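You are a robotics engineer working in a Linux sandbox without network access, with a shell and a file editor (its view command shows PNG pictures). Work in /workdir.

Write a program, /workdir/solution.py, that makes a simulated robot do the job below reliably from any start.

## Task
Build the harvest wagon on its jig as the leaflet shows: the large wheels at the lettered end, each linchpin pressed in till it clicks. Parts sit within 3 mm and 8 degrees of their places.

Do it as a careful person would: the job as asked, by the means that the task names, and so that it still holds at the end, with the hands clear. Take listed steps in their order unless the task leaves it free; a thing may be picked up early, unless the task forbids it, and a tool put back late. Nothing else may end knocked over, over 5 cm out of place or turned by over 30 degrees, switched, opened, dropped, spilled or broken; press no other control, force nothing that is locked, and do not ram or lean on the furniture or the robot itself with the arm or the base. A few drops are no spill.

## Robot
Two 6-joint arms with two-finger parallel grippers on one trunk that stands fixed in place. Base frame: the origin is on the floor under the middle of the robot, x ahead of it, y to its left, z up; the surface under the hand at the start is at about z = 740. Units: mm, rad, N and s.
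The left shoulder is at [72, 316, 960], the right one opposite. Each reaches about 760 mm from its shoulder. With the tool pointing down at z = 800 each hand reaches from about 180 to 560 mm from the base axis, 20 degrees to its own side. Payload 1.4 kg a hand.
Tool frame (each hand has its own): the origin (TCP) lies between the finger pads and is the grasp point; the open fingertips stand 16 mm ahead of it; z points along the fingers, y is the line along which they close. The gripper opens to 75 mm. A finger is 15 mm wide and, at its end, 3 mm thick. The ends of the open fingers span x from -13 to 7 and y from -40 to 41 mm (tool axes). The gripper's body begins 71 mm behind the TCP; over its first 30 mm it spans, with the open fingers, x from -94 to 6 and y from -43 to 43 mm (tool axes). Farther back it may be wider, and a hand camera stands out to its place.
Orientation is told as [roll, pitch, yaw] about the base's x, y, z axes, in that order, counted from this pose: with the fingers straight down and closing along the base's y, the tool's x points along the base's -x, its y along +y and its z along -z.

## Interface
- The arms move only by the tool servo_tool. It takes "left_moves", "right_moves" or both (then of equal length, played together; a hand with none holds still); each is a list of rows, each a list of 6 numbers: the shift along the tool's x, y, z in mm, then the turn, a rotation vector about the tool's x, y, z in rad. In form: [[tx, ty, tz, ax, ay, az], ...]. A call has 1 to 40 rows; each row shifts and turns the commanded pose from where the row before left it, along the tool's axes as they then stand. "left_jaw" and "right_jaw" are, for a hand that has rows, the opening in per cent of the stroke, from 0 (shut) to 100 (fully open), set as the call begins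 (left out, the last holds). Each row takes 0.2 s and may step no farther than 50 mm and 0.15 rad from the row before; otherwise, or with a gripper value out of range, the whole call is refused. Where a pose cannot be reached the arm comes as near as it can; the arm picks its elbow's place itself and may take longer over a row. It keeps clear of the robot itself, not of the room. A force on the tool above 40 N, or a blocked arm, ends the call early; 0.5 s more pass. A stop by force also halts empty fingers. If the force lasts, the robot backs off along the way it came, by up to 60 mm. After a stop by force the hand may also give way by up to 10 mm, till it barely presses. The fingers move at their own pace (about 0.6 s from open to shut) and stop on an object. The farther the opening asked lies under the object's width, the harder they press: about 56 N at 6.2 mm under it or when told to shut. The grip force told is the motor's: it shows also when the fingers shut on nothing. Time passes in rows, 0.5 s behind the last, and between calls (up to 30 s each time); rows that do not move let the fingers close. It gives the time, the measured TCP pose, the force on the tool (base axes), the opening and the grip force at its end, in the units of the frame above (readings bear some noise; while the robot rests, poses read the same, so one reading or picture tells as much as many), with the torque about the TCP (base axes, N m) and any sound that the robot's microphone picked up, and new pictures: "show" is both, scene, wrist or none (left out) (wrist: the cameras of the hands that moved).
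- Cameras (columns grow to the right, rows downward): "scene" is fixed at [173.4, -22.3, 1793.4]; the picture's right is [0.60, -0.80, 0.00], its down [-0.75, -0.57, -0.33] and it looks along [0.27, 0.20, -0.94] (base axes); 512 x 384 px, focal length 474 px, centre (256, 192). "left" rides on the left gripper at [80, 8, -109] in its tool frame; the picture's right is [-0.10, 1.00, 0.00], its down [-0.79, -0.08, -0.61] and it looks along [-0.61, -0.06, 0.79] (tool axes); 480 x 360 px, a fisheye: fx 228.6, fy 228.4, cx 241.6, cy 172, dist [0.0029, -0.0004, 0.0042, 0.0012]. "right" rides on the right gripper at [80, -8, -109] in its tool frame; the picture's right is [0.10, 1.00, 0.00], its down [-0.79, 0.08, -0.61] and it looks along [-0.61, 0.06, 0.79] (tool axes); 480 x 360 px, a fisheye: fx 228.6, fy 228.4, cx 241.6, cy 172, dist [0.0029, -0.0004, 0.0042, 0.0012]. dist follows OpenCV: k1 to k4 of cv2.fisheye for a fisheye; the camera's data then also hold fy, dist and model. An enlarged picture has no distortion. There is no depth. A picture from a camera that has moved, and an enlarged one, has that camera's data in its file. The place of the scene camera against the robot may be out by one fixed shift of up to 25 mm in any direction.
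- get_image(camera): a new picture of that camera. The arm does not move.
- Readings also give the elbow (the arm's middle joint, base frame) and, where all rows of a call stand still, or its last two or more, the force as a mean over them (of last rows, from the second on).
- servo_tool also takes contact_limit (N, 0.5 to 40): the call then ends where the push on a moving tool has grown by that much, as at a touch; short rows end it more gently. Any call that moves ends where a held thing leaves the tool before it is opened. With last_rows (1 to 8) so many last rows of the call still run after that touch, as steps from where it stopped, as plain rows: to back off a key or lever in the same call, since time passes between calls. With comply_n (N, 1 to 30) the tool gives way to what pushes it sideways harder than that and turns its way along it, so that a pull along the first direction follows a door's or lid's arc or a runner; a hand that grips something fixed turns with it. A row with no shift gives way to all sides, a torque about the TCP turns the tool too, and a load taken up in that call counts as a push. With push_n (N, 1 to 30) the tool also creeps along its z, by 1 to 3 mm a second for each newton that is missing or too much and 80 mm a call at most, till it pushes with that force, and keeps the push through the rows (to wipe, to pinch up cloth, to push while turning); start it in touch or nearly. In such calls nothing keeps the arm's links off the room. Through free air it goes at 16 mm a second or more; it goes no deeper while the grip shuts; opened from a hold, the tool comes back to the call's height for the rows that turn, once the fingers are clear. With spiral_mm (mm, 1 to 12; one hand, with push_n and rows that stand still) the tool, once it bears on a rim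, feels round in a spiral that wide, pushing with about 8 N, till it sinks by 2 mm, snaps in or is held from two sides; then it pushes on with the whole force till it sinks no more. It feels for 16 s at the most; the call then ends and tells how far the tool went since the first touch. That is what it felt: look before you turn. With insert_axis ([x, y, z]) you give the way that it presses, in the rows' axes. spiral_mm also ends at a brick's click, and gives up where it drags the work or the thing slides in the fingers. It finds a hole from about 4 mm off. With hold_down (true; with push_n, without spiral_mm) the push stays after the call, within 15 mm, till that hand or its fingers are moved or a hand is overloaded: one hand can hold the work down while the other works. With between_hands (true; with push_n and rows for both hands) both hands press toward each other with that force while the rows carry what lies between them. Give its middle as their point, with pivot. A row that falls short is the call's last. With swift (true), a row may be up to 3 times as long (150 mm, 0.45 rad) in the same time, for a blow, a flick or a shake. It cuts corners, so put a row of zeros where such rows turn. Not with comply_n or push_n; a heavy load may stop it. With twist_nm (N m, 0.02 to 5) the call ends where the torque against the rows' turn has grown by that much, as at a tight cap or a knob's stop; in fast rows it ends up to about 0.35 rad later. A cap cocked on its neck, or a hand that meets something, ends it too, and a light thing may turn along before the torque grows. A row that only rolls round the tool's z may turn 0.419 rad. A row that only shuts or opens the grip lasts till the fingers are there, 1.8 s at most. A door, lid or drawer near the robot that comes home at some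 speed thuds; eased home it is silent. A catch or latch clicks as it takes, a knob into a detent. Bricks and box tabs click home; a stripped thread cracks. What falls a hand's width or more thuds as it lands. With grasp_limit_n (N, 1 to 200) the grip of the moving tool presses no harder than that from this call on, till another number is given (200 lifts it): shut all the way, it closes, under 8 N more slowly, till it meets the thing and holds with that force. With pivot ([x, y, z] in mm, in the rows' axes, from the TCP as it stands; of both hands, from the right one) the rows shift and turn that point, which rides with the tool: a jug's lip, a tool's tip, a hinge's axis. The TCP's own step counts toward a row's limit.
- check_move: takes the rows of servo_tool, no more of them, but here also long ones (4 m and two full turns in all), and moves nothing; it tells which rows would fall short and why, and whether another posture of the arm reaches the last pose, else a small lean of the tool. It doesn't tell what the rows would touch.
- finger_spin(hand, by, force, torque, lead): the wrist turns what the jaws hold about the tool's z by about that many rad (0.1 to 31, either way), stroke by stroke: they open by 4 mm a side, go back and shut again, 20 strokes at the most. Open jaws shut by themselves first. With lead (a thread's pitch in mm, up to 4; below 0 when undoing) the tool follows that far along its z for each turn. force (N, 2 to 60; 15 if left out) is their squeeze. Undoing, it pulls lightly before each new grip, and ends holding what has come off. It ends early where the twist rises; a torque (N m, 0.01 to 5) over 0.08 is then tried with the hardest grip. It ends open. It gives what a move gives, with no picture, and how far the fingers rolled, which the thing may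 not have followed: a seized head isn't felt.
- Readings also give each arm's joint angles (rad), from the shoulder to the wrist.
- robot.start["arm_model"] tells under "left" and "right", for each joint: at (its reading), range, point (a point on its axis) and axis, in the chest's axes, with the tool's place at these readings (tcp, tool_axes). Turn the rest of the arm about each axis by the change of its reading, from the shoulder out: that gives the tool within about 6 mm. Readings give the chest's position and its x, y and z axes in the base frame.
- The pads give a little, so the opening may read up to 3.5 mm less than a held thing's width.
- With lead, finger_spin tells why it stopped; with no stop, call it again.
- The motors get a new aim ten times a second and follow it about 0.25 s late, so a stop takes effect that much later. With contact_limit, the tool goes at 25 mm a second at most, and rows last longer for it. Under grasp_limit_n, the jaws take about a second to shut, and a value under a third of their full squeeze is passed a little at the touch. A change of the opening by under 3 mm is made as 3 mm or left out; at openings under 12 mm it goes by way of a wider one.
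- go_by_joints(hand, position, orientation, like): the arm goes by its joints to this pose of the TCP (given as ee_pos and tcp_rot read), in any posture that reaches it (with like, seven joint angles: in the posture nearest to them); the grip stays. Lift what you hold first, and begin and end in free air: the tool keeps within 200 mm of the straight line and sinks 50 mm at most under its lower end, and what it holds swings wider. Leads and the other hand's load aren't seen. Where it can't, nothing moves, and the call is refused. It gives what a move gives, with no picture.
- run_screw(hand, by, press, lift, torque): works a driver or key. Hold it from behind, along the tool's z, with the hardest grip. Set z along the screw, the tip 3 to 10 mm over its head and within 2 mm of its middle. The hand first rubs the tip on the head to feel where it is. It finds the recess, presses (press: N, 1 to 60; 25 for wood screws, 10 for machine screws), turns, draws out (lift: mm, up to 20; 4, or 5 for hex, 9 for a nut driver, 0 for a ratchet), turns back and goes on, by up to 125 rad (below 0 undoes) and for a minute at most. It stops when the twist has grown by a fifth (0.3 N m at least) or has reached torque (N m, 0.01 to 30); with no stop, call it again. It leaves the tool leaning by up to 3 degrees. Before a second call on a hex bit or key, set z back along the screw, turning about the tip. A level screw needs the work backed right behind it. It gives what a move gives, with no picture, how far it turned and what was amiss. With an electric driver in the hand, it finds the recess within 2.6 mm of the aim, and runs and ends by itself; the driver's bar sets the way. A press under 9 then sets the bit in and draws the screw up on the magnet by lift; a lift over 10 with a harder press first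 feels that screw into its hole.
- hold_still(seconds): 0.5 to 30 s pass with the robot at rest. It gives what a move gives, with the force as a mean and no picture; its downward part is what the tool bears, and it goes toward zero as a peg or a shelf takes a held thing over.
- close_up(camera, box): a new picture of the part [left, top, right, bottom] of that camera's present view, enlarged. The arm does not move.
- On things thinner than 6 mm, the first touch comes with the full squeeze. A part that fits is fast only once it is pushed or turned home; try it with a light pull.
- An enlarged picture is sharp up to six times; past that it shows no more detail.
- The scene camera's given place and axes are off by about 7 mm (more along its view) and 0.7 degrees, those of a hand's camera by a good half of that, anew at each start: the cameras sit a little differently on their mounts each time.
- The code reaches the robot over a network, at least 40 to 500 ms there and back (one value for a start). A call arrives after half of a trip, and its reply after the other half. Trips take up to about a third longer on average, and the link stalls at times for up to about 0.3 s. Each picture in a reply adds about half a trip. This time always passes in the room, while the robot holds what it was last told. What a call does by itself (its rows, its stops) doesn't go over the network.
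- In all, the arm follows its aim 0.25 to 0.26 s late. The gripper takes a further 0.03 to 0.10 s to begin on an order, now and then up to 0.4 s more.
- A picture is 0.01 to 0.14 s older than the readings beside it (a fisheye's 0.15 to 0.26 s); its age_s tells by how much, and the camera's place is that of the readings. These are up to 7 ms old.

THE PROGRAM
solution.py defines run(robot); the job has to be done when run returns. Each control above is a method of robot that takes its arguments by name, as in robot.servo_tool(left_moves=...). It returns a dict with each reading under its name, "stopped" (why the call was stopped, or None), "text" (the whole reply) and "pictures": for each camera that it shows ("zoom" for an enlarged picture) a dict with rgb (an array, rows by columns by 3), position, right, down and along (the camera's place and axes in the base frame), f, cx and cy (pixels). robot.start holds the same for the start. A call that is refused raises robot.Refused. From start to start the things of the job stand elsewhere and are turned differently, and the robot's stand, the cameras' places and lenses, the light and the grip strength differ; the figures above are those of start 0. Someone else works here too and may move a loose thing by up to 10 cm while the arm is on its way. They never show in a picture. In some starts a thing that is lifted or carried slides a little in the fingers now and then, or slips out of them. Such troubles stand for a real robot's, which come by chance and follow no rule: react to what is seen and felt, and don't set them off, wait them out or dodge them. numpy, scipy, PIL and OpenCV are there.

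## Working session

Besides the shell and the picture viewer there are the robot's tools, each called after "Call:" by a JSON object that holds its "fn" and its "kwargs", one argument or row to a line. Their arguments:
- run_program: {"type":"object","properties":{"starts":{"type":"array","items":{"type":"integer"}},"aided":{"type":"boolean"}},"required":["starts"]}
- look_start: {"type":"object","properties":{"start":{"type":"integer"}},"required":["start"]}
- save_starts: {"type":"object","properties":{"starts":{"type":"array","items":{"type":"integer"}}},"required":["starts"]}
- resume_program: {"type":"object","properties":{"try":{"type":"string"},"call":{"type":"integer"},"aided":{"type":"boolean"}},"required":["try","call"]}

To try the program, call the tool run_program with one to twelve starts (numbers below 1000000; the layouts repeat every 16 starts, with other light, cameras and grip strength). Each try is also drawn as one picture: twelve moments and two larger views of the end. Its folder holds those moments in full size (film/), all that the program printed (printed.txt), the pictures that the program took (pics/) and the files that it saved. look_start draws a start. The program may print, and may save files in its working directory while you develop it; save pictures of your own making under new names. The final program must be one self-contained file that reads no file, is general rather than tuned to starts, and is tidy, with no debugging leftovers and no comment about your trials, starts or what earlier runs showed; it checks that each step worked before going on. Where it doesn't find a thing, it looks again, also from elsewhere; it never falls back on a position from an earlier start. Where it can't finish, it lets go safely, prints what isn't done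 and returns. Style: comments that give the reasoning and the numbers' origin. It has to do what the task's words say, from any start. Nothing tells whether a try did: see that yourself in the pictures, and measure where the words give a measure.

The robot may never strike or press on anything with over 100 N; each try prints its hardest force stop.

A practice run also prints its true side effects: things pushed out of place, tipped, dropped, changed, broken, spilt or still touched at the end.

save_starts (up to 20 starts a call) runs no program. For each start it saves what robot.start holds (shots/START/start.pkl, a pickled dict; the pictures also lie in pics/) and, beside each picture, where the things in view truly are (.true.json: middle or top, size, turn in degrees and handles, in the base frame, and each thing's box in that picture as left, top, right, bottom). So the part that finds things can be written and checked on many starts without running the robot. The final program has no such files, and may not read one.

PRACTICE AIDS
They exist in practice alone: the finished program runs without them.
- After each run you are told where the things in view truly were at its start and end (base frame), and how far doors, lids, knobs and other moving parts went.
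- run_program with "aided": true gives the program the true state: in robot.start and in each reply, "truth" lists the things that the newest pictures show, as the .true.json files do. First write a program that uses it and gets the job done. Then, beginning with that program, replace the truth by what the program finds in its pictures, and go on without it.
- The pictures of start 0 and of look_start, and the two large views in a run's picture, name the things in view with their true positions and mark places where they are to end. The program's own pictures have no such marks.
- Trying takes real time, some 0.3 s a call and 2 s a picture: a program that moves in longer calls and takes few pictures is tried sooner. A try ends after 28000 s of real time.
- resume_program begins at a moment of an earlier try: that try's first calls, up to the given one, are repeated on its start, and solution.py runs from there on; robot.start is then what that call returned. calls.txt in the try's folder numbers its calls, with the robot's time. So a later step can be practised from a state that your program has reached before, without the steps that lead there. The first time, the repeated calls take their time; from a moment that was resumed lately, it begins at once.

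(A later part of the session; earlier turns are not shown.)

```bash
cd /workdir; cat src/kin.py src/vis.py
```

```text
"""Builds the harvest wagon on its jig, in the leaflet's order: large wheels, their linchpins, small wheels, their
linchpins, pumpkin, stake sides.

The wagon fixes the world frame. Every part is a small solid model whose edges are fitted to the pictures, and the
fits of the wagon calibrate both arms. Grasps and paths are planned against these models; the last millimetres are
steered by the hand's camera, and each step is checked by eye, by touch or by ear. Units: mm, rad, N.
"""
import functools
import itertools

import cv2
import numpy as np
from scipy.spatial import ConvexHull
from scipy.spatial.distance import cdist
from scipy.spatial.transform import Rotation


# ---------------------------------------------------------------------------------------------------- geometry

X, Y, Z = np.eye(3)
QUARTER = np.pi / 2
TABLE = 740.0                       # the table's top; the calibration takes up any difference
DOWN = np.diag([-1.0, 1.0, -1.0])   # the tool's axes at roll = pitch = yaw = 0


class Trouble(Exception):
    """A step did not go as planned; the caller looks again and tries anew."""


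def length(v):
    return float(np.sqrt(np.dot(v, v)))


def unit(v):
    return np.asarray(v, float) / length(v)


def rot(v):
    angle = length(v)
    K = np.array([[0, -v[2], v[1]], [v[2], 0, -v[0]], [-v[1], v[0], 0]])
    if angle < 1e-9:
        return np.eye(3) + K
    return np.eye(3) + np.sin(angle) / angle * K + (1 - np.cos(angle)) / angle ** 2 * K @ K


def rotvec(R):
    return Rotation.from_matrix(R).as_rotvec()


def pose(R=np.eye(3), at=(0, 0, 0)):
    T = np.eye(4)
    T[:3, :3], T[:3, 3] = R, at
    return T


def shift(by):
    return pose(at=by)


def turn(axis, degrees):
    return pose(rot(axis * np.radians(degrees)))


def inv(T):
    return pose(T[:3, :3].T, -T[:3, :3].T @ T[:3, 3])


def apply(T, points):
    """Points by one pose, or one point by a stack of poses."""
    return np.asarray(points, float) @ np.swapaxes(T[..., :3, :3], -1, -2) + T[..., :3, 3]


def motion(twist, centre):
    """The rigid motion that shifts `centre` by twist[:3] and turns about it by twist[3:]."""
    R = rot(twist[3:])
    return pose(R, centre + twist[:3] - R @ centre)


def twist_of(M, centre):
    return np.r_[apply(M, centre) - centre, rotvec(M[:3, :3])]


def between(A, B, mm, rad):
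    """Poses on the straight way from A (left out) to B, at most mm and rad apart."""
    twist = twist_of(B @ inv(A), A[:3, 3])
    n = int(np.ceil(max(length(twist[:3]) / mm, length(twist[3:]) / rad, 1e-6)))
    return [motion(twist * (i + 1) / n, A[:3, 3]) @ A for i in range(n)]


def swing(a, b):
    """The shortest rotation that takes direction a to direction b."""
    axis = np.cross(a, b)
    return rot(axis / (length(axis) + 1e-12) * np.arctan2(length(axis), np.dot(a, b)))


# -------------------------------------------------------------------------------------------------- kinematics
# Link lengths and ranges are those of robot.start["arm_model"]. Its third joint is fixed and left out here.

SHOULDER = {'left': np.array([60.0, 300.0, 960.0]), 'right': np.array([60.0, -300.0, 960.0])}
SENSE = {'left': np.array([-1, 1, 1, 1, -1, -1.0]), 'right': np.ones(6)}
UPPER_ARM, FOREARM, WRIST_LINK = 264.0, np.array([245.0, 0, 60]), 74.0
WRIST = np.array([44.0, 0, 166.3])  # from the wrist's centre to the TCP, in the tool's axes
# The ranges stop short of a straight elbow and of the wrist's two singular ends.
LOWEST = np.array([-1.9, -1.45, 0.42, -1.536, 0.25, -2.059])
HIGHEST = np.array([1.9, 2.0, 3.0, 1.536, 2.89, 2.059])


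def chain(side, q):
    """A point on each joint's axis, the axes, and the tool's pose."""
    s = SENSE[side]
    R = rot(Z * q[0] * s[0])
    points, axes = [SHOULDER[side]], [Z * s[0]]
    for link, angle in (((20, 0, 0), q[1]), (UPPER_ARM * Z, q[2] - QUARTER), (FOREARM, q[3] - QUARTER)):
        points.append(points[-1] + R @ link)
        axes.append(R[:, 1])
        R = R @ rot(Y * angle)
    points += 2 * [points[-1] - WRIST_LINK * R[:, 2]]
    axes.append(-R[:, 0] * s[4])
    R = R @ rot(-X * s[4] * (q[4] - QUARTER))
    axes.append(-R[:, 2] * s[5])
    R = R @ rot(-Z * s[5] * q[5]) @ DOWN
    return np.array(points), np.array(axes), pose(R, points[-1] + R @ WRIST)


def forward(side, q):
    return chain(side, q)[2]


def backward(side, T):
    """Joint angles (elbow up) for one pose or a stack of them; out of reach, the elbow comes out straight."""
    s = SENSE[side]
    x, y, z = np.moveaxis(T[..., :3, 3] - T[..., :3, :3] @ WRIST - SHOULDER[side], -1, 0)
    heading = np.arctan2(y, x)
    N, cos, sin = T[..., :3, :3] @ DOWN, np.cos(heading)[..., None], np.sin(heading)[..., None]
    ahead, across = cos * N[..., 0, :] + sin * N[..., 1, :], cos * N[..., 1, :] - sin * N[..., 0, :]
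    pitch = np.arctan2(ahead[..., 2], N[..., 2, 2])
    roll = -np.arcsin(np.clip(across[..., 2], -1, 1))
    spin = np.arctan2(across[..., 0], across[..., 1])
    r, h = np.hypot(x, y) - 20 + WRIST_LINK * np.sin(pitch), z + WRIST_LINK * np.cos(pitch)
    fore = length(FOREARM)
    bend = np.arccos(np.clip((r * r + h * h - UPPER_ARM ** 2 - fore ** 2) / (2 * UPPER_ARM * fore), -1, 1))
    lift = np.arctan2(r, h) - np.arctan2(fore * np.sin(bend), UPPER_ARM + fore * np.cos(bend))
    elbow = bend + np.arctan2(FOREARM[2], FOREARM[0])
    flex = (pitch - lift - elbow + 2 * np.pi) % (2 * np.pi) - np.pi
    return np.stack([heading * s[0], lift, elbow, flex, QUARTER - roll * s[4], -spin * s[5]], -1)


def room(q):
    """How far the joints are from the nearest end of their ranges."""
    return np.minimum(q - LOWEST, HIGHEST - q).min(-1)


# ------------------------------------------------------------------------------------------------ solid models

# The materials' colours in white light, as the cameras show them. No edge is sought beside 'unknown'.
COLOURS = dict(table=(150, 170, 145), red=(195, 62, 58), wood=(232, 195, 142), black=(56, 54, 58),
               white=(232, 226, 210), steel=(205, 203, 200), orange=(235, 125, 30), stem=(105, 70, 50),
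               socket=(60, 16, 15), bore=(85, 55, 28), unknown=(150, 170, 145))
MATERIAL = {name: i for i, name in enumerate(COLOURS)}
RGB = np.array(list(COLOURS.values()), np.float32)
FAR = 30.0  # gaps wider than this are all the same to the planner


class Solid:
    """A convex lump: its planes serve for hiding and for distances, its edges for matching."""

    def __init__(self, points, material='unknown', weight=1.0):
        hull = ConvexHull(points)
        eq = hull.equations
        self.material, self.weight = MATERIAL[material], weight * (material != 'unknown')
        self.planes = eq[np.unique(np.round(eq, 4), axis=0, return_index=True)[1]]
        self.triangles, self.corners = hull.points[hull.simplices], hull.points[hull.vertices]
        self.centre = self.corners.mean(0)
        self.radius = np.linalg.norm(self.corners - self.centre, axis=1).max()
        face, k = np.nonzero(hull.neighbors > np.arange(len(eq))[:, None])
        n1, n2 = eq[face, :3], eq[hull.neighbors[face, k], :3]
        bend = (n1 * n2).sum(1)
        real = bend < 0.99999
        self.a, self.b = (hull.points[hull.simplices[face, (k + i) % 3]][real] for i in (1, 2))
        self.n1, self.n2, self.crease = n1[real], n2[real], bend[real] < 0.8

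    def skin(self, spacing):
        """Points all over the surface, about `spacing` apart, the corners among them."""
        points = [self.corners]
        for a, b, c in self.triangles:
            n = int(max(length(b - a), length(c - a), length(c - b)) / spacing * 1.5) + 1
            i, j = np.triu_indices(n + 1)
            points.append(a + np.outer(i, b - a) / n + np.outer(n - j, c - a) / n)
        points = np.vstack(points)
        return points[np.unique(np.round(points / spacing), axis=0, return_index=True)[1]]


class Shape(list):
    """Solids that move as one, with a ball round them all. A body is a (shape, pose) pair."""

    def __init__(self, solids):
        super().__init__(solids)
        corners = np.vstack([s.corners for s in solids])
        self.centre = (corners.min(0) + corners.max(0)) / 2
        self.radius = np.linalg.norm(corners - self.centre, axis=1).max()


def box(x, y, z, *look):
    return Solid(list(itertools.product(x, y, z)), *look)


def lathe(profile, *look, place=np.eye(4), sides=32):
    """A turned shape about z from (height, radius) pairs; the polygon straddles the circle."""
    t = (np.arange(sides) + 0.5) * 2 * np.pi / sides
    ring = np.c_[np.cos(t), np.sin(t), 0 * t] * 2 / (1 + np.cos(np.pi / sides))
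    return Solid(apply(place, np.vstack([ring * r + Z * h for h, r in profile])), *look)


def gap(balls, bodies):
    """The least distance between balls (rows of x, y, z, radius) and bodies; below zero they overlap."""
    least = FAR
    for shape, T in bodies:
        offset = balls[:, :3] - apply(T, shape.centre)
        near = balls[np.einsum('ij,ij->i', offset, offset) < (shape.radius + max(least, 0) + balls[:, 3]) ** 2]
        if not len(near):
            continue
        points = apply(inv(T), near[:, :3])
        for solid in shape:
            offset = points - solid.centre
            i = np.einsum('ij,ij->i', offset, offset) < (solid.radius + max(least, 0) + near[:, 3]) ** 2
            if i.any():
                outside = (points[i] @ solid.planes[:, :3].T + solid.planes[:, 3]).max(1)
                least = min(least, (outside - near[i, 3]).min())
    return least


def carried(T, balls):
    return np.c_[apply(T, balls[:, :3]), balls[:, 3]]


def cast(bodies, eye, rays, floor=TABLE):
    """Distance, material and upward share of the normal where each ray from `eye` first meets something."""
    depth = np.where(rays[:, 2] < -1e-3, (floor - eye[2]) / np.minimum(rays[:, 2], -1e-3), 1e5)
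    material, up = np.zeros(len(rays), int), np.ones(len(rays))

    def grazing(ball, origin, directions):
        v = ball.centre - origin
        return np.nonzero(v @ v - np.maximum(directions @ v, 0) ** 2 < ball.radius ** 2)[0]

    for shape, T in bodies:
        origin, directions = apply(inv(T), eye), rays @ T[:3, :3]
        if not len(grazing(shape, origin, directions)):
            continue
        for s in shape:
            near = grazing(s, origin, directions)
            if not len(near):
                continue
            slope = directions[near] @ s.planes[:, :3].T
            t = -(s.planes[:, :3] @ origin + s.planes[:, 3]) / np.where(np.abs(slope) < 1e-9, 1e-9, slope)
            entries = np.where(slope < 0, t, -1e9)
            face, entry = entries.argmax(1), entries.max(1)
            hit = (entry < np.where(slope < 0, 1e9, t).min(1)) & (entry > 0) & (entry < depth[near])
            i = near[hit]
            depth[i], material[i], up[i] = entry[hit], s.material, s.planes[face[hit], :3] @ T[2, :3]
    return depth, material, up


# ---------------------------------------------------------------------------------- fitting models to pictures

def features(rgb):
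    """Log brightness and two log colour ratios: exposure and colour cast only shift them."""
    r, g, b = np.moveaxis(np.log(rgb.astype(np.float32) + 14), -1, 0)
    return np.stack([0.17 * (r + g + b), 1.8 * (r - g), 0.9 * (g - b)], -1)


class Picture:
    """One picture with its lens. `told` is the camera's pose as given, `camera` the one believed."""

    def __init__(self, data, camera=None):
        self.colour = np.ascontiguousarray(data['rgb'], np.float32)
        self.size = np.array(self.colour.shape[1::-1])
        self.f = np.array([data['f'], data.get('fy', data['f'])])
        self.c = np.array([data['cx'], data['cy']]) - 0.5   # array indices count from the first pixel's middle
        self.fisheye = data.get('model') == 'fisheye'
        if self.fisheye:
            self.angle = np.linspace(0, 2.0, 400)
            self.bent = self.angle * np.polyval(np.r_[data['dist'][::-1], 1], self.angle ** 2)
        axes = Rotation.from_matrix(np.array([data['right'], data['down'], data['along']]).T).as_matrix()
        self.told = pose(axes, data['position'])
        self.camera = self.told if camera is None else camera

    def project(self, points):
        p = (np.atleast_2d(points) - self.camera[:3, 3]) @ self.camera[:3, :3]
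        if self.fisheye:
            r = np.hypot(p[:, 0], p[:, 1]) + 1e-9
            scale = np.interp(np.arctan2(r, p[:, 2]), self.angle, self.bent) / r
        else:
            scale = 1 / np.maximum(p[:, 2], 1.0)
        return self.c + self.f * p[:, :2] * scale[:, None]

    def rays(self, pixels):
        m = (np.atleast_2d(pixels) - self.c) / self.f
        r = np.hypot(m[:, 0], m[:, 1]) + 1e-9
        t = np.interp(r, self.bent, self.angle) if self.fisheye else np.arctan(r)
        return np.c_[m * (np.sin(t) / r)[:, None], np.cos(t)] @ self.camera[:3, :3].T

    def scale(self, point):
        """Pixels for a millimetre at that point."""
        return self.f[0] / length(point - self.camera[:3, 3])

    def inside(self, pixels, margin=3):
        ok = ((pixels >= margin) & (pixels < self.size - margin)).all(-1)
        if self.fisheye:  # the lens's circle of light fades out at about one focal length from the middle
            ok &= np.linalg.norm(pixels - self.c, axis=-1) < self.f[0]
        return ok

    def sample(self, pixels, image=None):
        pixels = np.asarray(pixels, np.float32)
        return cv2.remap(self.colour if image is None else image, pixels[..., 0], pixels[..., 1], cv2.INTER_LINEAR,
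                         borderMode=cv2.BORDER_REPLICATE)


def likeness(found, expected):
    """0 to 1: how well a colour step in a picture agrees with the expected one, in kind and in size."""
    dot = np.maximum((found * expected).sum(-1), 0)
    size = (expected ** 2).sum(-1)
    return np.tanh(2.2 * dot / size) * dot ** 2 / (size * (found ** 2).sum(-1) + 1e-6)


class Outline:
    """Points on the visible edges of some bodies, each with the colour step to expect there."""

    def __init__(self, picture, bodies, others, spacing):
        self.picture = picture
        eye = picture.camera[:3, 3]
        A, B, weight = [], [], []
        for shape, T in bodies:
            origin = apply(inv(T), eye)
            for s in shape:
                if s.weight:
                    front1, front2 = (((origin - s.a) * n).sum(1) > 0 for n in (s.n1, s.n2))
                    use = (front1 != front2) | (front1 & s.crease)
                    A.append(apply(T, s.a[use]))
                    B.append(apply(T, s.b[use]))
                    weight.append(np.full(use.sum(), s.weight))
        A, B, weight = np.vstack(A), np.vstack(B), np.concatenate(weight)
        spans = np.minimum(np.linalg.norm(picture.project(A) - picture.project(B), axis=1), 2000)
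        ends = np.cumsum(spans)
        at = np.arange(spacing / 2, spans.sum() - 1e-6, spacing)
        edge = np.searchsorted(ends, at)
        P = B[edge] + (A - B)[edge] * ((ends[edge] - at) / spans[edge])[:, None]
        uv = picture.project(P)
        ok = picture.inside(uv) & ((P - eye) @ picture.camera[:3, 2] > 10)
        edge, P, uv = edge[ok], P[ok], uv[ok]
        tangent = picture.project(P + 1e-3 * (B - A)[edge]) - uv
        normal = tangent[:, ::-1] * (1, -1) / (np.linalg.norm(tangent, axis=1)[:, None] + 1e-12)
        probes = picture.rays(np.vstack([uv + k * normal for k in (0, -1.2, 1.2, -2.5, 2.5)]))
        depth, material, up = (v.reshape(5, -1) for v in cast(list(bodies) + list(others), eye, probes))
        # The light comes from above, so upright faces are the darker ones.
        shaded = RGB[material[1:3]] * (0.7 + 0.3 * np.maximum(up[1:3], -0.3))[..., None]
        step = np.diff(features(shaded), axis=0)[0]
        size, distance = np.linalg.norm(step, axis=1), np.linalg.norm(P - eye, axis=1)
        ok = (depth[0] > distance - 0.4) & (size > 0.12) & (material != MATERIAL['unknown']).all(0)
        # An edge right beside another one can't be told from it.
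        ok &= (depth[1:].min(0) > distance - 25) & (material[1] == material[3]) & (material[2] == material[4])
        self.points, self.pixels, self.normal, self.step = P[ok], uv[ok], normal[ok], step[ok]
        self.weight = (weight[edge] * np.where(material[1] == material[2], 0.3, 1) * np.minimum(size / 0.4, 1))[ok]

    def best_shift(self, reach):
        """The shift of the whole outline, within `reach` pixels, that agrees best; and how well it does."""
        grain = max(1.0, reach / 12)
        image = self.picture.colour if grain < 1.5 else cv2.GaussianBlur(self.picture.colour, (0, 0), 0.6 * grain)
        k = np.arange(-int(reach / grain), int(reach / grain) + 1) * grain
        shifts = np.stack(np.meshgrid(k, k), -1).reshape(-1, 2)
        i = np.arange(0, len(self.pixels), len(self.pixels) // 150 + 1)
        at, across = self.pixels[i, None] + shifts, self.normal[i, None] * (0.8 + 0.7 * grain)
        found = features(self.picture.sample(at + across, image)) - features(self.picture.sample(at - across, image))
        score = self.weight[i] @ (likeness(found, self.step[i, None]) * self.picture.inside(at))
        best = np.argmax(score * (1 - 0.1 * (shifts ** 2).sum(1) / reach ** 2))
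        return shifts[best], score[best] / self.weight[i].sum()

    def match(self, pixels, reach):
        """Seeks each point's edge along its normal: where it lies (`found`) and how `sure` that is."""
        s = np.arange(-reach - 3, reach + 3.1, 0.5)
        line = pixels[:, None] + s[:, None] * self.normal[:, None]
        along = self.normal[:, None, ::-1] * (1, -1)
        rgb = sum(self.picture.sample(line + k * along) for k in (-1.2, 0, 1.2)) / 3
        F = features(rgb)
        mid = np.arange(6, len(s) - 6)
        like = likeness(F[:, mid + 3] - F[:, mid - 3], self.step[:, None])
        sharp = np.maximum(((F[:, mid + 1] - F[:, mid - 1]) * self.step[:, None]).sum(-1), 0)
        sharp /= sharp.max(1, initial=1e-6)[:, None]
        best = np.argmax(like * (0.6 + 0.4 * sharp) * (1 - 0.35 * (s[mid] / (reach + 0.5)) ** 2), 1)
        rows = np.arange(len(pixels))
        # Ratios lean toward the darker side, so the edge itself is placed by the plain colours.
        window = rgb[rows[:, None], mid[best][:, None] + np.arange(-6, 7)]
        slope = ((window[:, 2:] - window[:, :-2]) * (window[:, 10] - window[:, 2])[:, None]).sum(-1)
        slope = np.maximum(slope[:, 1:-1] - 0.4 * np.maximum(slope[:, 2:9].max(1), 0)[:, None], 0) + 1e-9
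        place = s[mid[best]] + 0.5 * (slope @ np.arange(-4, 5)) / slope.sum(1)
        self.found = pixels + place[:, None] * self.normal
        self.sure = like[rows, best] * self.picture.inside(pixels)


class Fit:
    """Shifts and turns bodies as one, about `centre`, till their edges lie on those in the pictures.

    spread: how far off they may be, three shifts and three turns along `axes`. search: how far to look for them
    (mm). Gives `motion`, its `covariance`, the `agreement` (the share of the outline that was found) and `count`
    (how many points of it).
    """

    def __init__(self, pictures, bodies, others, centre, spread, axes=np.eye(3), search=0.0, rounds=(5, 3, 1.5)):
        self.motion, self.agreement, self.count, self.expected = np.eye(4), 0.0, 0, 0
        basis = np.kron(np.eye(2), axes) * spread
        self.covariance = basis @ basis.T
        radius = max(shape.radius for shape, _ in bodies)
        x = np.zeros(6)
        for n, reach in enumerate(rounds):
            now = [(shape, self.motion @ T) for shape, T in bodies]
            lines = [Outline(p, now, others, np.clip(radius * p.scale(centre) / 12, 1.5, 4)) for p in pictures]
            self.lines = lines = [line for line in lines if len(line.points) >= 5]
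            if not lines:
                return
            for line in lines:
                far = search * line.picture.scale(centre) if n == 0 else 0
                line.match(line.pixels + (line.best_shift(far)[0] if far > 2 else 0), reach)
                line.home = apply(inv(self.motion), line.points)

            def misses(x):
                M = motion(basis @ x, centre)
                return np.concatenate([((line.picture.project(apply(M, line.home)) - line.found) * line.normal).sum(1)
                                       for line in lines])

            weight, sure = (np.concatenate([getattr(line, k) for line in lines]) for k in ('weight', 'sure'))
            r = misses(x)
            for soft in (max(4 * reach, np.abs(r).mean() * 2), reach, 0.5 * reach, max(0.25 * reach, 0.5)):
                J = np.array([misses(x + d) - r for d in 1e-3 * np.eye(6)]).T * 1e3
                # Neighbouring points err alike, so each counts as if it were good to 1.5 px only.
                w = weight * sure * (sure > 0.15) / (1 + (r / soft) ** 2) ** 2 / 1.5 ** 2
                normal = J.T @ (J * w[:, None]) + np.eye(6)
                x -= np.linalg.solve(normal, J.T @ (w * r) + x)
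                r = misses(x)
            self.motion = motion(basis @ x, centre)
        good = (np.abs(r) < 1.2) & (sure > 0.25)
        self.agreement, self.count, self.expected = weight @ good / weight.sum(), int(good.sum()), len(good)
        self.covariance = basis @ np.linalg.inv(normal) @ basis.T
```

```bash
cd /workdir; cat src/parts.py src/hand.py
```

```text
# --------------------------------------------------------------------------------------------------- the parts
# All sizes were measured in enlarged pictures of the kit and of the gripper.

BED_TOP, AXLE_RADIUS, AXLE_END, PIN_HOLE = 68.0, 4.5, 85.7, 76.5
AXLES = {'large wheel': (-62.0, 36.0), 'small wheel': (62.0, 30.0)}  # x and z; the lettered end is at -x
BOLSTER, HUB = 44.8, 12.0                                            # half their lengths along the axle
WHEEL_HOME = 57.5                                                    # the middle of the hub's play on the axle
SOCKETS = (30.0, 37.0)
ON_AXLE = turn(X, -90)                                               # lays z along the wagon's y


def wagon_shape():
    """The origin is on the table under the peg; x points to the headboard."""
    solids = [box((-95, 95), (-45, 45), (54, BED_TOP), 'red'), box((87, 95), (-45, 45), (67, 108), 'red'),
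              lathe([(67, 4), (81.3, 4), (82.5, 2.8)], 'wood', sides=16),
              box((-53, 53), (-22, 22), (0, 40), 'wood', 0), box((-53, 53), (-21, 21), (40, 50)),       # jig
              box((-12, 12), (-52, 52), (0, 4)),                                                        # its feet
              box((90, 149), (-5, 5), (36, 44)), box((141, 149), (-20, 20), (36, 44)),                  # tongue
              box((-95.1, -94), (-38, 38), (55.5, 66.5))]                                               # letters
    t = np.linspace(0, 2 * np.pi, 16, endpoint=False)
    for (x, z), s in itertools.product(AXLES.values(), (1, -1)):
        solids.append(lathe([(s * 40, AXLE_RADIUS), (s * (AXLE_END - 1), AXLE_RADIUS), (s * AXLE_END, 3.5)], 'wood',
                            place=shift((x, 0, z)) @ ON_AXLE, sides=24))
        rim = np.c_[1.8 * np.cos(t), s * PIN_HOLE + 1.8 * np.sin(t), np.sqrt(4.56 ** 2 - (1.8 * np.cos(t)) ** 2)]
        solids.append(Solid(np.vstack([rim, rim * (1, 1, 0)]) + (x, 0, z), 'bore', 3))
    solids += [box((x - 7, x + 7), (-BOLSTER, BOLSTER), (z - 8, 63), 'wood', 0.5) for x, z in AXLES.values()]
    solids += [box((x - 4.3, x + 4.3), (y - 4.3, y + 4.3), (67, BED_TOP + 0.02), 'socket')
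               for x, y in itertools.product(*((-v, v) for v in SOCKETS))]
    return Shape(solids)


WAGON = wagon_shape()

# The gripper, a little larger than life. A finger is a wedge, given by sections: z, x from, x to, thickness.
WEDGE = [(16, -3.8, 7, 2.3), (4, -14, 7.3, 4.4), (-22, -37, 7.5, 11.5), (-66, -76, 8, 28)]
FINGERS = {s: Shape([Solid([(x, s * y, z) for z, x0, x1, thick in pair for x in (x0, x1) for y in (0, thick)])
                     for pair in zip(WEDGE, WEDGE[1:])]) for s in (1, -1)}
PALM = Shape([box((-94, 7), (-44, 44), (-101, -68)),
              lathe([(-175, 33), (-100, 33)], place=shift(-44 * X), sides=10),                  # motor
              box((-20, 70), (-16, 16), (-135, -105)),                                          # camera's stalk
              Solid(apply(pose(rot(-0.66 * Y), (80, 0, -109)), box((-16, 16), (-25, 25), (-30, 3)).corners))])
# The last 12 mm of each finger as its own camera sees them; they tell where that camera sits.
TIPS = {s: Shape([Solid([(x, s * y, z) for x, z, thick in ((5.5, 16, 1.7), (-3.6, 16, 2), (6.5, 15, 2), (7, 3, 4.6),
                                                          (-14.8, 3, 4.2)) for y in (0, thick)], 'black'),
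                  box((-16, 8), (-s, 6 * s), (-20, 3.5))]) for s in (1, -1)}
PINCH = 10.0  # things are held this far ahead of the TCP, where the pads reach 6 mm beyond them on all sides


def as_balls(shape, spacings, radii):
    return np.vstack([np.insert(solid.skin(spacing), 3, radius, 1)
                      for solid, spacing, radius in zip(shape, spacings, radii)])


# Only the fingertips are steered by eye, so the parts farther back get a wider berth.
FINGER_BALLS = {s: as_balls(FINGERS[s], (3, 5, 9), (0, 0.7, 2)) for s in (1, -1)}
PALM_BALLS = as_balls(PALM, (13, 25, 20, 10), (3, 6, 4, 2))


def gripper(T, opening, fingers=FINGERS):
    return [(fingers[s], T @ shift(s * opening / 2 * Y)) for s in (1, -1)] + [(PALM, T)]


def gripper_balls(opening):
    return np.vstack([FINGER_BALLS[s] + (0, s * opening / 2, 0, 0) for s in (1, -1)] + [PALM_BALLS])


class Grasp:
    """A tool pose in a part's frame: the spot `pad` (x, z) of the pads closes on `point`, where it is `width` wide."""

    def __init__(self, point, attitude, width, cost, pad=(0, PINCH)):
        self.point, self.width, self.cost = np.array(point, float), width, cost
        self.tool = shift(point) @ attitude @ shift((-pad[0], 0, -pad[1]))
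        # The openings for coming in and for letting go; below 12 mm the fingers would first swing wider.
        self.opening, self.release = max(width + 7, 12.5), max(width + 4, 12.5)


class Kind:
    """A sort of thing: its shape, the turns that leave it alike, and the ways to hold it."""

    def __init__(self, name, solids, grasps=(), spins=1, flip=None):
        self.name, self.shape, self.round = name, Shape(solids), spins > 2
        self.balls = as_balls(solids, [max(3, self.shape.radius / 8)] * len(solids), [0] * len(solids))
        alike = [turn(Z, 360 * i / spins) for i in range(spins)]
        self.alike = np.array(alike + ([T @ flip for T in alike] if flip is not None else []))
        self.grasps = [g for g in grasps if gap(carried(g.tool, gripper_balls(g.opening)), [(self.shape, np.eye(4))]) > 1.5]


def from_above(lean, roll=0):
    """The tool's attitude when it closes along y and comes down z, leaning about y and rolled about x (degrees)."""
    return turn(X, roll) @ turn(Y, lean) @ pose(DOWN)


def wheel_kind(name, R):
    """The axis is z. Held across its tread it can go all the way home; by its faces it can be reached from afar."""
    solids = [lathe([(-4.4, R - 0.6), (-3.8, R), (3.8, R), (4.4, R - 0.6)], 'black', sides=40),
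              lathe([(-4.43, R - 1.85), (4.43, R - 1.85)], 'white', sides=40),
              lathe([(-4.46, R - 6), (4.46, R - 6)], sides=20),                                 # web and spokes
              lathe([(-HUB, 9), (HUB, 9)], 'white', sides=24)]
    grasps = [Grasp(0 * X, from_above(90 + a), 2 * R, abs(a) / 60 + (z - 10) / 10, (0, z))
              for a in range(-90, 91, 15) for z in (10, 12.5)]
    grasps += [Grasp((R - 5) * X, turn(X, 90) @ from_above(90 + a), 8.8, 1 + abs(a) / 60, (0, 11)) for a in range(-60, 61, 15)]
    return Kind(name, solids, grasps, 48, turn(X, 180))


def pin_kind():
    """The origin is under the head. The shaft serves to lend it to the other hand."""
    solids = [lathe([(0, 3.5), (2, 5.5), (13, 5.5), (15, 3.5)], 'black', sides=24),
              lathe([(-13, 0.6), (-11, 1.6), (0.5, 1.6)], 'steel', sides=12)]
    grasps = [Grasp(z * Z, from_above(a), width, cost + abs(a) / 150, (1.5, 13))
              for z, width, cost, leans in ((7.5, 11, 0, range(-135, 136, 15)), (11, 11, 0.2, range(-135, 136, 15)),
                                            (-9, 3.2, 0, range(60, 301, 15))) for a in (np.array(leans) + 180) % 360 - 180]
    return Kind('linchpin', solids, grasps, 48)


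def pumpkin_kind():
    """Eight lobes, whose grooves are 8 per cent deep, and a stem."""
    profile = [(0, 17), (5.5, 23.9), (20.5, 27.1), (33.5, 23.8), (38.2, 18)]
    t = np.radians(np.linspace(-22.5, 22.5, 7))
    arc = np.c_[np.cos(t), np.sin(t), 0 * t] * (0.92 + 0.08 * np.cos(4 * t))[:, None]
    lobe = np.vstack([np.vstack([r * arc, 0 * Z]) + z * Z for z, r in profile])
    solids = [Solid(apply(turn(Z, a), lobe), 'orange') for a in range(0, 360, 45)]
    solids.append(lathe([(38, 4.5), (52, 2.9)], 'stem', sides=12))
    grasps = [Grasp((20.5 + abs(roll) / 10) * Z, from_above(a, roll), 54, abs(a) / 90 + abs(roll) / 20, (0, 8 + abs(roll) / 10))
              for a in range(-60, 61, 10) for roll in (0, -15, 15, -30, 30)]
    return Kind('pumpkin', solids, grasps, 48)


def side_kind():
    """The origin is midway between the stakes' feet; x runs along the rails."""
    solids = [box((-77.8, 77.8), (-4.35, 4.35), z, 'white') for z in ((13.4, 25.4), (37.7, 50))]
    solids += [box((x - 4, x + 4), (-3.9, 3.9), (0, 53), 'wood') for x in (-SOCKETS[0], SOCKETS[0])]
    grasps = [Grasp((x, 0, 43.5), from_above(a), 8.7, abs(a) / 90 + abs(x) / 25)
              for x in (0, -15, 15, -45, 45) for a in range(-60, 61, 10)]
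    return Kind('stake side', solids, grasps, 2)


LARGE, SMALL = wheel_kind('large wheel', 27.9), wheel_kind('small wheel', 21.9)
PIN, PUMPKIN, SIDE = pin_kind(), pumpkin_kind(), side_kind()
RACK = Kind('rack', [box((-100, 100), (-50, 50), (0, 16), 'wood')])
BLOCK = Kind('pin block', [box((-85, 85), (-20, 20), (0, 16), 'wood')])
BLOCK_HOLES = [shift((x, 0, 16)) for x in (-63, -21, 21, 63)]


def rack_places(mirror):
    """Where a rack holds its parts. The two racks are mirror images."""
    return {LARGE: shift((-58, -30 * mirror, 34.5)) @ ON_AXLE, SMALL: shift((52, -30 * mirror, 28.5)) @ ON_AXLE,
            SIDE: shift((0, 30 * mirror, 3))}


# ---------------------------------------------------------------------------------------------------- the arms

STIFFNESS = np.array([80, 80, 80, 10, 10, 10.0])      # N m/rad, from the joints' lag when pressing on the table
DITHER = np.array([6, 11, 10, 10, 8, 8]) / 1000       # rad; a little more than the lag that friction leaves
HAND_MASS_CENTRE = np.array([-44.0, 0, -90])
# An arm's errors in rad: six joint offsets, six sags for a metre of the hand's lever, three tilts of the camera.
# The sags are those of this kind of arm, measured by its camera; the calibration refines all fifteen.
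USUAL_ERRORS = np.r_[np.zeros(6), 0, 0.026, 0.005, 0.058, 0.058, 0, np.zeros(3)]
ERROR_SPREAD = np.r_[np.full(6, 0.04), 1e-4, 0.012, 0.012, 0.03, 0.03, 1e-4, np.full(3, 0.008)]
LINK_RADIUS = 42.0
KNOB = np.array([1.15 * unit(v) for v in itertools.product((-1, 0, 1), repeat=3) if any(v)])   # holds a unit ball


class Eye:
    """A camera where it stands now. Its pictures hold for as long as nothing moves."""

    def __init__(self, robot, name, camera):
        self.robot, self.name = robot, name
        self.lens = Picture(robot.start['pictures'][name], camera)

    def sees(self, point):
        return self.lens.inside(self.lens.project(point), 10)[0]

    def wide(self):
        return Picture(self.robot.get_image(camera=self.name)['pictures'][self.name], self.lens.camera)

    def zoom(self, point, size):
        """An enlarged picture, `size` mm across at that point; beyond six times it would show no more."""
        lens = self.lens
        width = np.clip(size * lens.scale(point), lens.size[0] / 6, 240)
        half = np.array([width, width if lens.fisheye else 0.75 * width]) / 2
        middle = np.clip(lens.project(point)[0], half, lens.size - half)
        reply = self.robot.close_up(camera=self.name, box=[int(v) for v in np.r_[middle - half, middle + half]])
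        return Picture(reply['pictures']['zoom'], lens.camera)


class Hand:
    """One arm with its gripper and camera. `q` are the joints as read, `tool` is where the TCP truly is."""

    def __init__(self, cell, side):
        self.cell, self.robot, self.side = cell, cell.robot, side
        self.errors = USUAL_ERRORS
        self.trim = np.eye(4)            # what the last look added to that; it holds near where it was taken
        self.held = self.grip = None     # the thing in the fingers and its pose in the tool's frame
        self.grasp = None
        self.read(self.robot.start)
        self.aim, self.lead = self.q, np.zeros(6)
        self.seat = inv(forward(side, self.q)) @ Picture(self.robot.start['pictures'][side]).told

    def read(self, reply):
        def value(name):
            return reply[f'{self.side}_{name}']

        R = Rotation.from_euler('xyz', value('tcp_rot')).as_matrix() @ DOWN
        self.q = backward(self.side, pose(R, value('ee_pos')))
        self.opening, self.force = value('opening'), np.array(value('ft_force'))

    # ---- where it is

    def levers(self, q):
        points, axes, T = chain(self.side, q)
        return (np.cross(apply(T, HAND_MASS_CENTRE) - points, -Z) * axes).sum(1) / 1000

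    def bend(self, q):
        """By how much the true joint angles differ from the readings q."""
        return self.errors[:6] + self.errors[6:12] * self.levers(q)

    def tool_at(self, q):
        return self.trim @ self.cell.base @ forward(self.side, q + self.bend(q))

    @property
    def tool(self):
        return self.tool_at(self.q)

    @property
    def mount(self):
        """The camera's pose on the tool. It is tilted about the fingertips, which so keep their place in its view."""
        return motion(np.r_[0, 0, 0, self.errors[12:]], PINCH * Z) @ self.seat

    def joints_for(self, T):
        """The readings at which the tool truly has this pose. For a stack of poses the sag is taken as it is now."""
        q = backward(self.side, inv(self.trim @ self.cell.base) @ T)
        return q - self.bend(q - self.errors[:6] if q.ndim == 1 else self.q)

    def jacobian(self, q, centre):
        """The twist about `centre` for a radian of each joint."""
        points, axes, _ = chain(self.side, q)
        return np.c_[np.cross(axes, centre - points), axes].T

    def links(self, q):
        """The ends of the upper arm, of the forearm and of the roll motor, which sticks out ahead of the wrist."""
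        points, axes, _ = chain(self.side, q + self.bend(self.q))
        motor = points[4] - 70 * axes[4] * SENSE[self.side][4]
        return apply(self.cell.base, [points[1:3], points[2:4], [points[4], motor]])

    def balls(self, q, opening):
        """The gripper and the links beyond the elbow, as the planner tests them against the room."""
        centres = np.vstack([np.linspace(*ends, n) for ends, n in zip(self.links(q)[1:], (8, 3))])
        return np.vstack([carried(self.tool_at(q), gripper_balls(opening)), np.insert(centres, 3, LINK_RADIUS, 1)])

    def bodies(self, q=None):
        q = self.q if q is None else q
        links = Shape([Solid((ends[:, None] + LINK_RADIUS * KNOB).reshape(-1, 3)) for ends in self.links(q)])
        return gripper(self.tool_at(q), self.opening) + [(links, np.eye(4))]

    def eye(self):
        return Eye(self.robot, self.side, self.tool @ self.mount)

    def view_fingertips(self):
        return Eye(self.robot, self.side, self.seat).zoom(PINCH * Z, 110)

    def place_camera(self, pictures):
        """Corrects the camera's place on the hand by pictures of the open fingertips. Tells whether they were seen."""
        fit = Fit(pictures, gripper(np.eye(4), self.opening, TIPS)[:2], [], PINCH * Z, (4, 4, 4, 0.003, 0.003, 0.003),
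                  search=8, rounds=(8, 5, 3, 2))
        if fit.agreement > 0.6:
            self.seat = inv(fit.motion) @ self.seat
        return fit.agreement > 0.6

    def correct(self, by):
        """Takes in that the hand truly lies this motion away from where it was believed to be."""
        self.trim = by @ self.trim
        self.carry()

    def carry(self):
        if self.held:
            self.held.pose = self.tool @ self.grip

    def hold(self, thing, grasp):
        self.held, self.grasp, self.grip = thing, grasp, inv(self.tool) @ thing.pose

    # ---- how it moves

    def play(self, aims, opening=None, **options):
        """Sends the joints' aims as rows of servo_tool. Gives the reply; a stop or a shortfall is Trouble."""
        rows, A = [], forward(self.side, self.aim)
        for q in aims:
            for B in between(A, forward(self.side, q), 49, 0.149):   # a row's limits are 50 mm and 0.15 rad
                step = inv(A) @ B
                rows.append([float(v) for v in np.r_[step[:3, 3], rotvec(step[:3, :3])]])
                A = B
        if opening is not None:
            options[f'{self.side}_jaw'] = float(np.clip(opening / 0.75, 0, 100))
        for i in range(0, len(rows), 40):
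            reply = self.robot.servo_tool(**{f'{self.side}_moves': rows[i:i + 40]}, **options)
            self.cell.read(reply)
            if reply['stopped'] or 'out of reach' in reply['text']:
                self.aim, self.lead = self.q, np.zeros(6)
                raise Trouble(f"the {self.side} arm stopped: {reply['stopped'] or 'out of reach'}")
        self.aim = aims[-1]
        return reply

    def jaws(self, opening, **options):
        """Three still rows give the fingers their 0.6 s."""
        return self.play([self.aim] * 3, opening, **options)

    def follow(self, joints, opening=None):
        """Goes through these readings in turn, at about 200 mm/s."""
        aims = [self.aim]
        for q in joints:
            start, goal = aims[-1], q + self.lead
            way = length(forward(self.side, goal)[:3, 3] - forward(self.side, start)[:3, 3])
            aims += list(np.linspace(start, goal, int(max(way / 35, np.abs(goal - start).max() / 0.11)) + 2)[1:])
            aims.append(goal)   # a still row, so that the corner isn't cut
        self.play(aims[1:], opening)

    def line(self, poses, step):
        """The aims for straight ways through these poses, `step` mm a row."""
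        way = [self.tool]
        for T in poses:
            way += between(way[-1], T, step, step / 100)
        joints = [self.joints_for(T) for T in way[1:]]
        if room(np.array(joints)).min() < -0.05:
            raise Trouble(f'the {self.side} arm cannot reach that far')
        return [q + self.lead for q in joints]

    def glide(self, *poses, step=10, opening=None):
        return self.play(self.line(poses, step), opening)

    def shake(self, before=(), size=1.0):
        """Friction lets the joints stick up to 10 mrad short; a fading shake leaves each in the middle of that band."""
        aim = before[-1] if len(before) else self.aim
        self.play(list(before) + [aim + size * DITHER * (1 - i / 8) * (-1) ** i for i in range(9)])

    def settle(self, *poses, within=0.6, tries=3):
        """Goes to the last pose as exactly as the readings allow; what is still missing is added to the aim's lead."""
        T = poses[-1]
        aims, goal = self.line(poses, 10), self.joints_for(T)
        for n in range(tries):
            self.shake(aims, 1 + 0.25 * n)
            self.lead = np.clip(self.lead + 0.8 * (goal - self.q), -0.04, 0.04)
            if length(apply(self.tool, PINCH * Z) - apply(T, PINCH * Z)) < within:
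                break
            aims = [goal + self.lead]

    def press(self, point, force):
        """Bears on `point` with this force vector: each joint's aim leads by just the torque that it takes.

        Shifting the aim straight ahead instead would twist the soft wrist as well. Gives the reply.
        """
        torque = force @ self.jacobian(self.q, point)[:3] / 1000
        goal = self.q + self.lead + torque / STIFFNESS
        return self.play(list(np.linspace(self.aim, goal, int(np.abs(goal - self.aim).max() / 0.04) + 2)[1:]))
```

```bash
cd /workdir; cat src/cell.py
```

```text
# ---------------------------------------------------------------------------------------- what is on the table

NEEDED = {RACK: 2, BLOCK: 1, LARGE: 2, SMALL: 2, SIDE: 2, PUMPKIN: 1, PIN: 4}
RESTING = np.array([8, 8, 1.5, 0.02, 0.02, 0.15])   # how far a thing that rests on something may be off its guess
CABINET = Shape([box((-100, 160), (-600, 600), (0, 960))])   # what the arms stand on


class Thing:
    def __init__(self, kind, T):
        self.kind, self.pose, self.mounted = kind, T, False

    @property
    def body(self):
        return self.kind.shape, self.pose

    @property
    def centre(self):
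        return apply(self.pose, self.kind.shape.centre)


class TopView:
    """A picture laid flat on the plane `height` above the table and sorted by colour, against the table's green."""
    CELL = 2.5
    GRID = np.stack(np.meshgrid(np.arange(160, 1000, CELL), np.arange(-650, 750, CELL), indexing='ij'), -1)

    def __init__(self, picture, height):
        points = np.insert(self.GRID, 2, TABLE + height, 2)
        pixels = picture.project(points.reshape(-1, 3)).reshape(self.GRID.shape)
        seen = picture.inside(pixels)
        F = features(picture.sample(pixels))
        green = seen & (F[..., 2] / 0.9 - F[..., 1] / 1.8 > 0.1) & (F[..., 1] < 0.05)
        light, warm, yellow = np.moveaxis(F - (np.median(F[green], 0) if green.any() else features(RGB[0])), -1, 0)
        # The bounds lie between the materials' values in features().
        self.table = seen & (np.abs(warm) < 0.13) & (light > -0.3)
        self.red = seen & (warm > 1.1) & (yellow < 0.1)
        self.orange = seen & (warm > 0.9) & (yellow > 0.3)
        self.wood = seen & (warm > 0.25) & (warm < 1.0) & (yellow > -0.03) & (light > -0.2)
        self.white = seen & (warm > 0.1) & (warm < 0.5) & (yellow < 0) & (light > 0.05)
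        # Black things are told from shadows by being darker than all round them, within a wheel's width.
        around = cv2.morphologyEx(light, cv2.MORPH_CLOSE, np.ones((9, 9), np.uint8))
        self.black = seen & (around - light > 0.16) & (light < -0.12) & (warm < 0.8)

    def blobs(self, mask, least, most):
        """The points of each patch of that area (mm²), the largest first."""
        _, labels, stats, _ = cv2.connectedComponentsWithStats(mask.astype(np.uint8))
        area = stats[:, cv2.CC_STAT_AREA] * self.CELL ** 2
        return [self.GRID[labels == i] for i in np.argsort(-area) if i and least < area[i] < most]

    def slabs(self, mask, size, most):
        """Poses on the table of the oblongs of this size that the mask fills best and the table borders."""
        image = mask.astype(np.float32) - self.table
        k = np.arange(-48, 49) * self.CELL
        offsets = np.stack(np.meshgrid(k, k, indexing='ij'), -1)
        scores, yaws = [], np.arange(0, 180, 6)
        for yaw in yaws:
            outside = (np.abs(offsets @ turn(Z, yaw)[:2, :2]) - np.array(size) / 2).max(-1)
            inner, border = outside < 0, (outside > 2) & (outside < 12)
            scores.append(cv2.filter2D(image, -1, (inner / inner.sum() - border / border.sum()).astype(np.float32)))
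        best, score, found = np.argmax(scores, 0), np.max(scores, 0), []
        while len(found) < most and score.max() > 0.8:   # of a possible 2
            i = np.unravel_index(score.argmax(), score.shape)
            found.append(shift((*self.GRID[i], TABLE)) @ turn(Z, yaws[best[i]]))
            score[np.linalg.norm(self.GRID - self.GRID[i], axis=-1) < 70] = 0
        return found


class Cell:
    """The wagon, the things round it and the two hands, in a world frame that the wagon fixes."""

    def __init__(self, robot):
        self.robot, self.things, self.sightings = robot, [], []
        self.base = np.eye(4)   # the robot's base frame in the world
        self.wagon, self.leaflet = None, []
        self.hands = [Hand(self, 'left'), Hand(self, 'right')]

    def read(self, reply):
        for hand in self.hands:
            hand.read(reply)
            hand.carry()

    def other(self, hand):
        return self.hands[hand is self.hands[0]]

    def all_of(self, kind):
        return [thing for thing in self.things if thing.kind is kind]

    def missing(self):
        return [kind for kind, number in NEEDED.items() if len(self.all_of(kind)) < number]

    def bodies(self, *without):
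        return ([thing.body for thing in self.things if thing not in without]
                + [(WAGON, self.wagon)] * (self.wagon is not None and WAGON not in without))

    def scenery(self, *without):
        """All that may hide an edge or lie behind it."""
        return self.bodies(*without) + [body for hand in self.hands for body in hand.bodies()] + self.leaflet

    def surroundings(self):
        """What the arms keep away from, besides the job's own things.

        The table ends about 370 mm left of the wagon and a wall follows. To the right of the job's things lies
        other work: it is low near the robot, and a leaflet stands farther back. Fingertips may brush the table.
        """
        y = self.wagon[1, 3]
        right = min([y - 330] + [thing.centre[1] - 60 for thing in self.things]) - 90
        room_ = Shape([box((0, 1500), (-1500, 1500), (0, TABLE - 2)), box((-500, 1500), (y + 480, 1500), (0, 2000)),
                       box((180, 1500), (-1500, right), (0, TABLE + 90)), box((560, 1500), (-1500, right), (0, 1100))])
        return [(room_, np.eye(4)), (CABINET, self.base)] + self.leaflet

    # ---- calibration

    def sight_wagon(self, pictures, spread, search):
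        """Fits the wagon to pictures of one camera and corrects that camera's pose in them. None if it isn't seen."""
        centre = apply(self.wagon, 50 * Z)
        fit = Fit(pictures, [(WAGON, self.wagon)], self.scenery(WAGON), centre, spread, search=search,
                  rounds=(8, 6, 4, 3, 1.5) if search > 10 else (4, 2.5, 1.5))
        if fit.agreement < 0.55 or fit.count < 80:
            return None
        for picture in pictures:
            picture.camera = inv(fit.motion) @ picture.camera
        return fit

    def calibrate(self):
        """Least squares for the base's pose and the arms' errors, from all the camera poses that the wagon gave."""
        centre = apply(self.wagon, 50 * Z)
        usual = np.r_[np.zeros(6), USUAL_ERRORS, USUAL_ERRORS]
        spread = np.r_[30, 30, 8, 0.004, 0.008, 0.06, ERROR_SPREAD, ERROR_SPREAD]
        # Backlash and bending that the model lacks leave about 0.8 mm and 0.2 degrees.
        slack = np.diag([0.8 ** 2] * 3 + [0.0035 ** 2] * 3)
        for _ in range(3):
            x = np.concatenate([twist_of(self.base, centre)] + [hand.errors for hand in self.hands])
            normal, pull = np.diag(spread ** -2), (usual - x) / spread ** 2
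            for hand, q, camera, covariance in self.sightings:
                T, arm = hand.tool_at(q), hand.jacobian(q + hand.bend(q), apply(inv(self.base), centre))
                tilt = np.c_[np.cross(T[:3, :3].T, centre - apply(T, PINCH * Z)), T[:3, :3].T].T
                own = np.c_[arm, arm * hand.levers(q), tilt]
                J = np.hstack([np.eye(6)] + [own * (hand is other) for other in self.hands])
                weighted = J.T @ np.linalg.inv(covariance + slack)
                normal += weighted @ J
                pull += weighted @ twist_of(camera @ inv(T @ hand.mount), centre)
            x += np.linalg.solve(normal, pull)
            self.base = motion(x[:6], centre)
            for hand, errors in zip(self.hands, np.split(x[6:], 2)):
                hand.errors = errors

    # ---- finding things

    def find_wagon(self, picture):
        view = TopView(picture, BED_TOP)
        best = None
        for slab, yaw in itertools.product(view.slabs(view.red, (190, 90), 2), (0, 180)):
            T = slab @ turn(Z, yaw)
            fit = Fit([picture], [(WAGON, T)], self.scenery(), T[:3, 3], (20, 20, 5, 0.02, 0.02, 0.1), search=20)
            if fit.agreement > 0.5 and fit.count > (best[0] if best else 50):
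                best = fit.count, fit.motion @ T
        if best:
            T = best[1]
            self.wagon = shift((*T[:2, 3], TABLE)) @ turn(Z, np.degrees(np.arctan2(T[1, 0], T[0, 0])))

    def best_of(self, kind, guesses, pictures, search, without=()):
        """The guess that fits best after fitting, with its fit; None if no guess is borne out."""
        others, picture, ranked = self.scenery(*without), pictures[-1], []
        for T in guesses:
            scale = picture.scale(T[:3, 3])
            line = Outline(picture, [(kind.shape, T)], others, np.clip(kind.shape.radius * scale / 10, 1.5, 6))
            if len(line.points) > 8:
                ranked.append((line.best_shift(max(search * scale, 2))[1] if len(guesses) > 3 else 1, len(ranked), T))
        best = None
        for _, _, T in sorted(ranked, reverse=True)[:3]:
            spread = RESTING * (1, 1, 1, 1, 1, 2 if len(guesses) > 3 else 1)
            fit = Fit(pictures, [(kind.shape, T)], others, apply(T, kind.shape.centre), spread, search=search,
                      rounds=(6, 4, 3, 1.5))
            if fit.agreement > 0.55 and fit.count >= 15 and (not best or fit.agreement > best[1].agreement):
                best = fit.motion @ T, fit
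        return best

    def adopt(self, kind, guesses, pictures, search):
        """Adds a thing of this kind if one is missing and the pictures show one near a guess."""
        found = kind in self.missing() and self.best_of(kind, guesses, pictures, search)
        if found:
            thing = Thing(kind, found[0])
            apart = [length(thing.centre - known.centre) for known in self.all_of(kind)]
            if self.near_job(thing.centre) and min(apart, default=np.inf) > 9 + 0.5 * kind.shape.radius:
                self.things.append(thing)
                return thing

    def survey(self, eye, wide):
        """Seeks whatever is missing. Colours suggest the places; a model's fit to an enlargement decides."""
        origin = wide.camera[:3, 3]
        if {RACK, BLOCK} & set(self.missing()):
            view = TopView(wide, 16)
            for kind, size in ((RACK, (200, 100)), (BLOCK, (170, 40))):
                for T in view.slabs(view.wood | view.white if kind is RACK else view.wood, size, NEEDED[kind] + 2):
                    self.adopt(kind, [T], [wide], 10)
        for rack in self.all_of(RACK):
            self.fill_rack(rack, eye)
        if PUMPKIN in self.missing():
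            view = TopView(wide, 21)
            for blob in view.blobs(view.orange, 1000, 6000):
                T = shift((*blob.mean(0), TABLE))
                self.adopt(PUMPKIN, [T @ turn(Z, a) for a in (0, 15, 30)], [eye.zoom(T[:3, 3] + 25 * Z, 130)], 10)
        if PIN in self.missing():
            view = TopView(wide, 6)
            for blob in view.blobs(view.black, 50, 600):
                at = np.r_[blob.mean(0), TABLE + 5.5]
                behind = cast(self.scenery(*self.all_of(BLOCK)), origin, unit(at - origin)[None])[1][0]
                if PIN in self.missing() and behind == MATERIAL['table'] and self.near_job(at):
                    guesses = [shift(at) @ turn(Z, yaw) @ turn(Y, -90) @ shift(-7.5 * Z) for yaw in range(0, 360, 30)]
                    guesses += [T for block in self.all_of(BLOCK) for T in block.pose @ BLOCK_HOLES
                                if length(np.cross(apply(T, 7.5 * Z) - origin, unit(at - origin))) < 12]
                    self.adopt(PIN, guesses, [eye.zoom(at, 60)], 6)

    def near_job(self, point):
        """The kit is laid out round the wagon; dark spots elsewhere belong to the floor, the robot or other work."""
        x, y, _ = point - self.wagon[:3, 3]
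        return -250 < x < 300 and -480 < y < 380

    def fill_rack(self, rack, eye):
        """Looks for wheels and a stake side in a rack, whichever way round it stands."""
        if {LARGE, SMALL, SIDE} & set(self.missing()) and eye.sees(rack.centre):
            inside = [thing.kind for thing in self.things if length(thing.centre - rack.centre) < 90]
            absent = [kind for kind in (SIDE, LARGE, SMALL) if kind not in inside and kind in self.missing()]
            pictures = [eye.zoom(rack.centre + 20 * Z, 270)] if absent else []
            for kind in absent:
                self.adopt(kind, [rack.pose @ turn(Z, yaw) @ rack_places(mirror)[kind]
                                  for yaw in (0, 180) for mirror in (1, -1)], pictures, 3)

    def find_leaflet(self, picture):
        """The white patch beyond the wagon's tongue. It leans back by about 30 degrees, so a prism on that patch,
        leaning by 20, holds it."""
        view = TopView(picture, 0)
        x, y = np.moveaxis(view.GRID - self.wagon[:2, 3], -1, 0)
        for blob in view.blobs(view.white & (x > 155) & (x < 420) & (np.abs(y) < 330), 5000, np.inf)[:1]:
            corners = blob[ConvexHull(blob).vertices]
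            prism = Solid([(x + 0.35 * z, y, TABLE + z) for x, y in corners for z in (0, 300)])
            self.leaflet = [(Shape([prism]), np.eye(4))]
```

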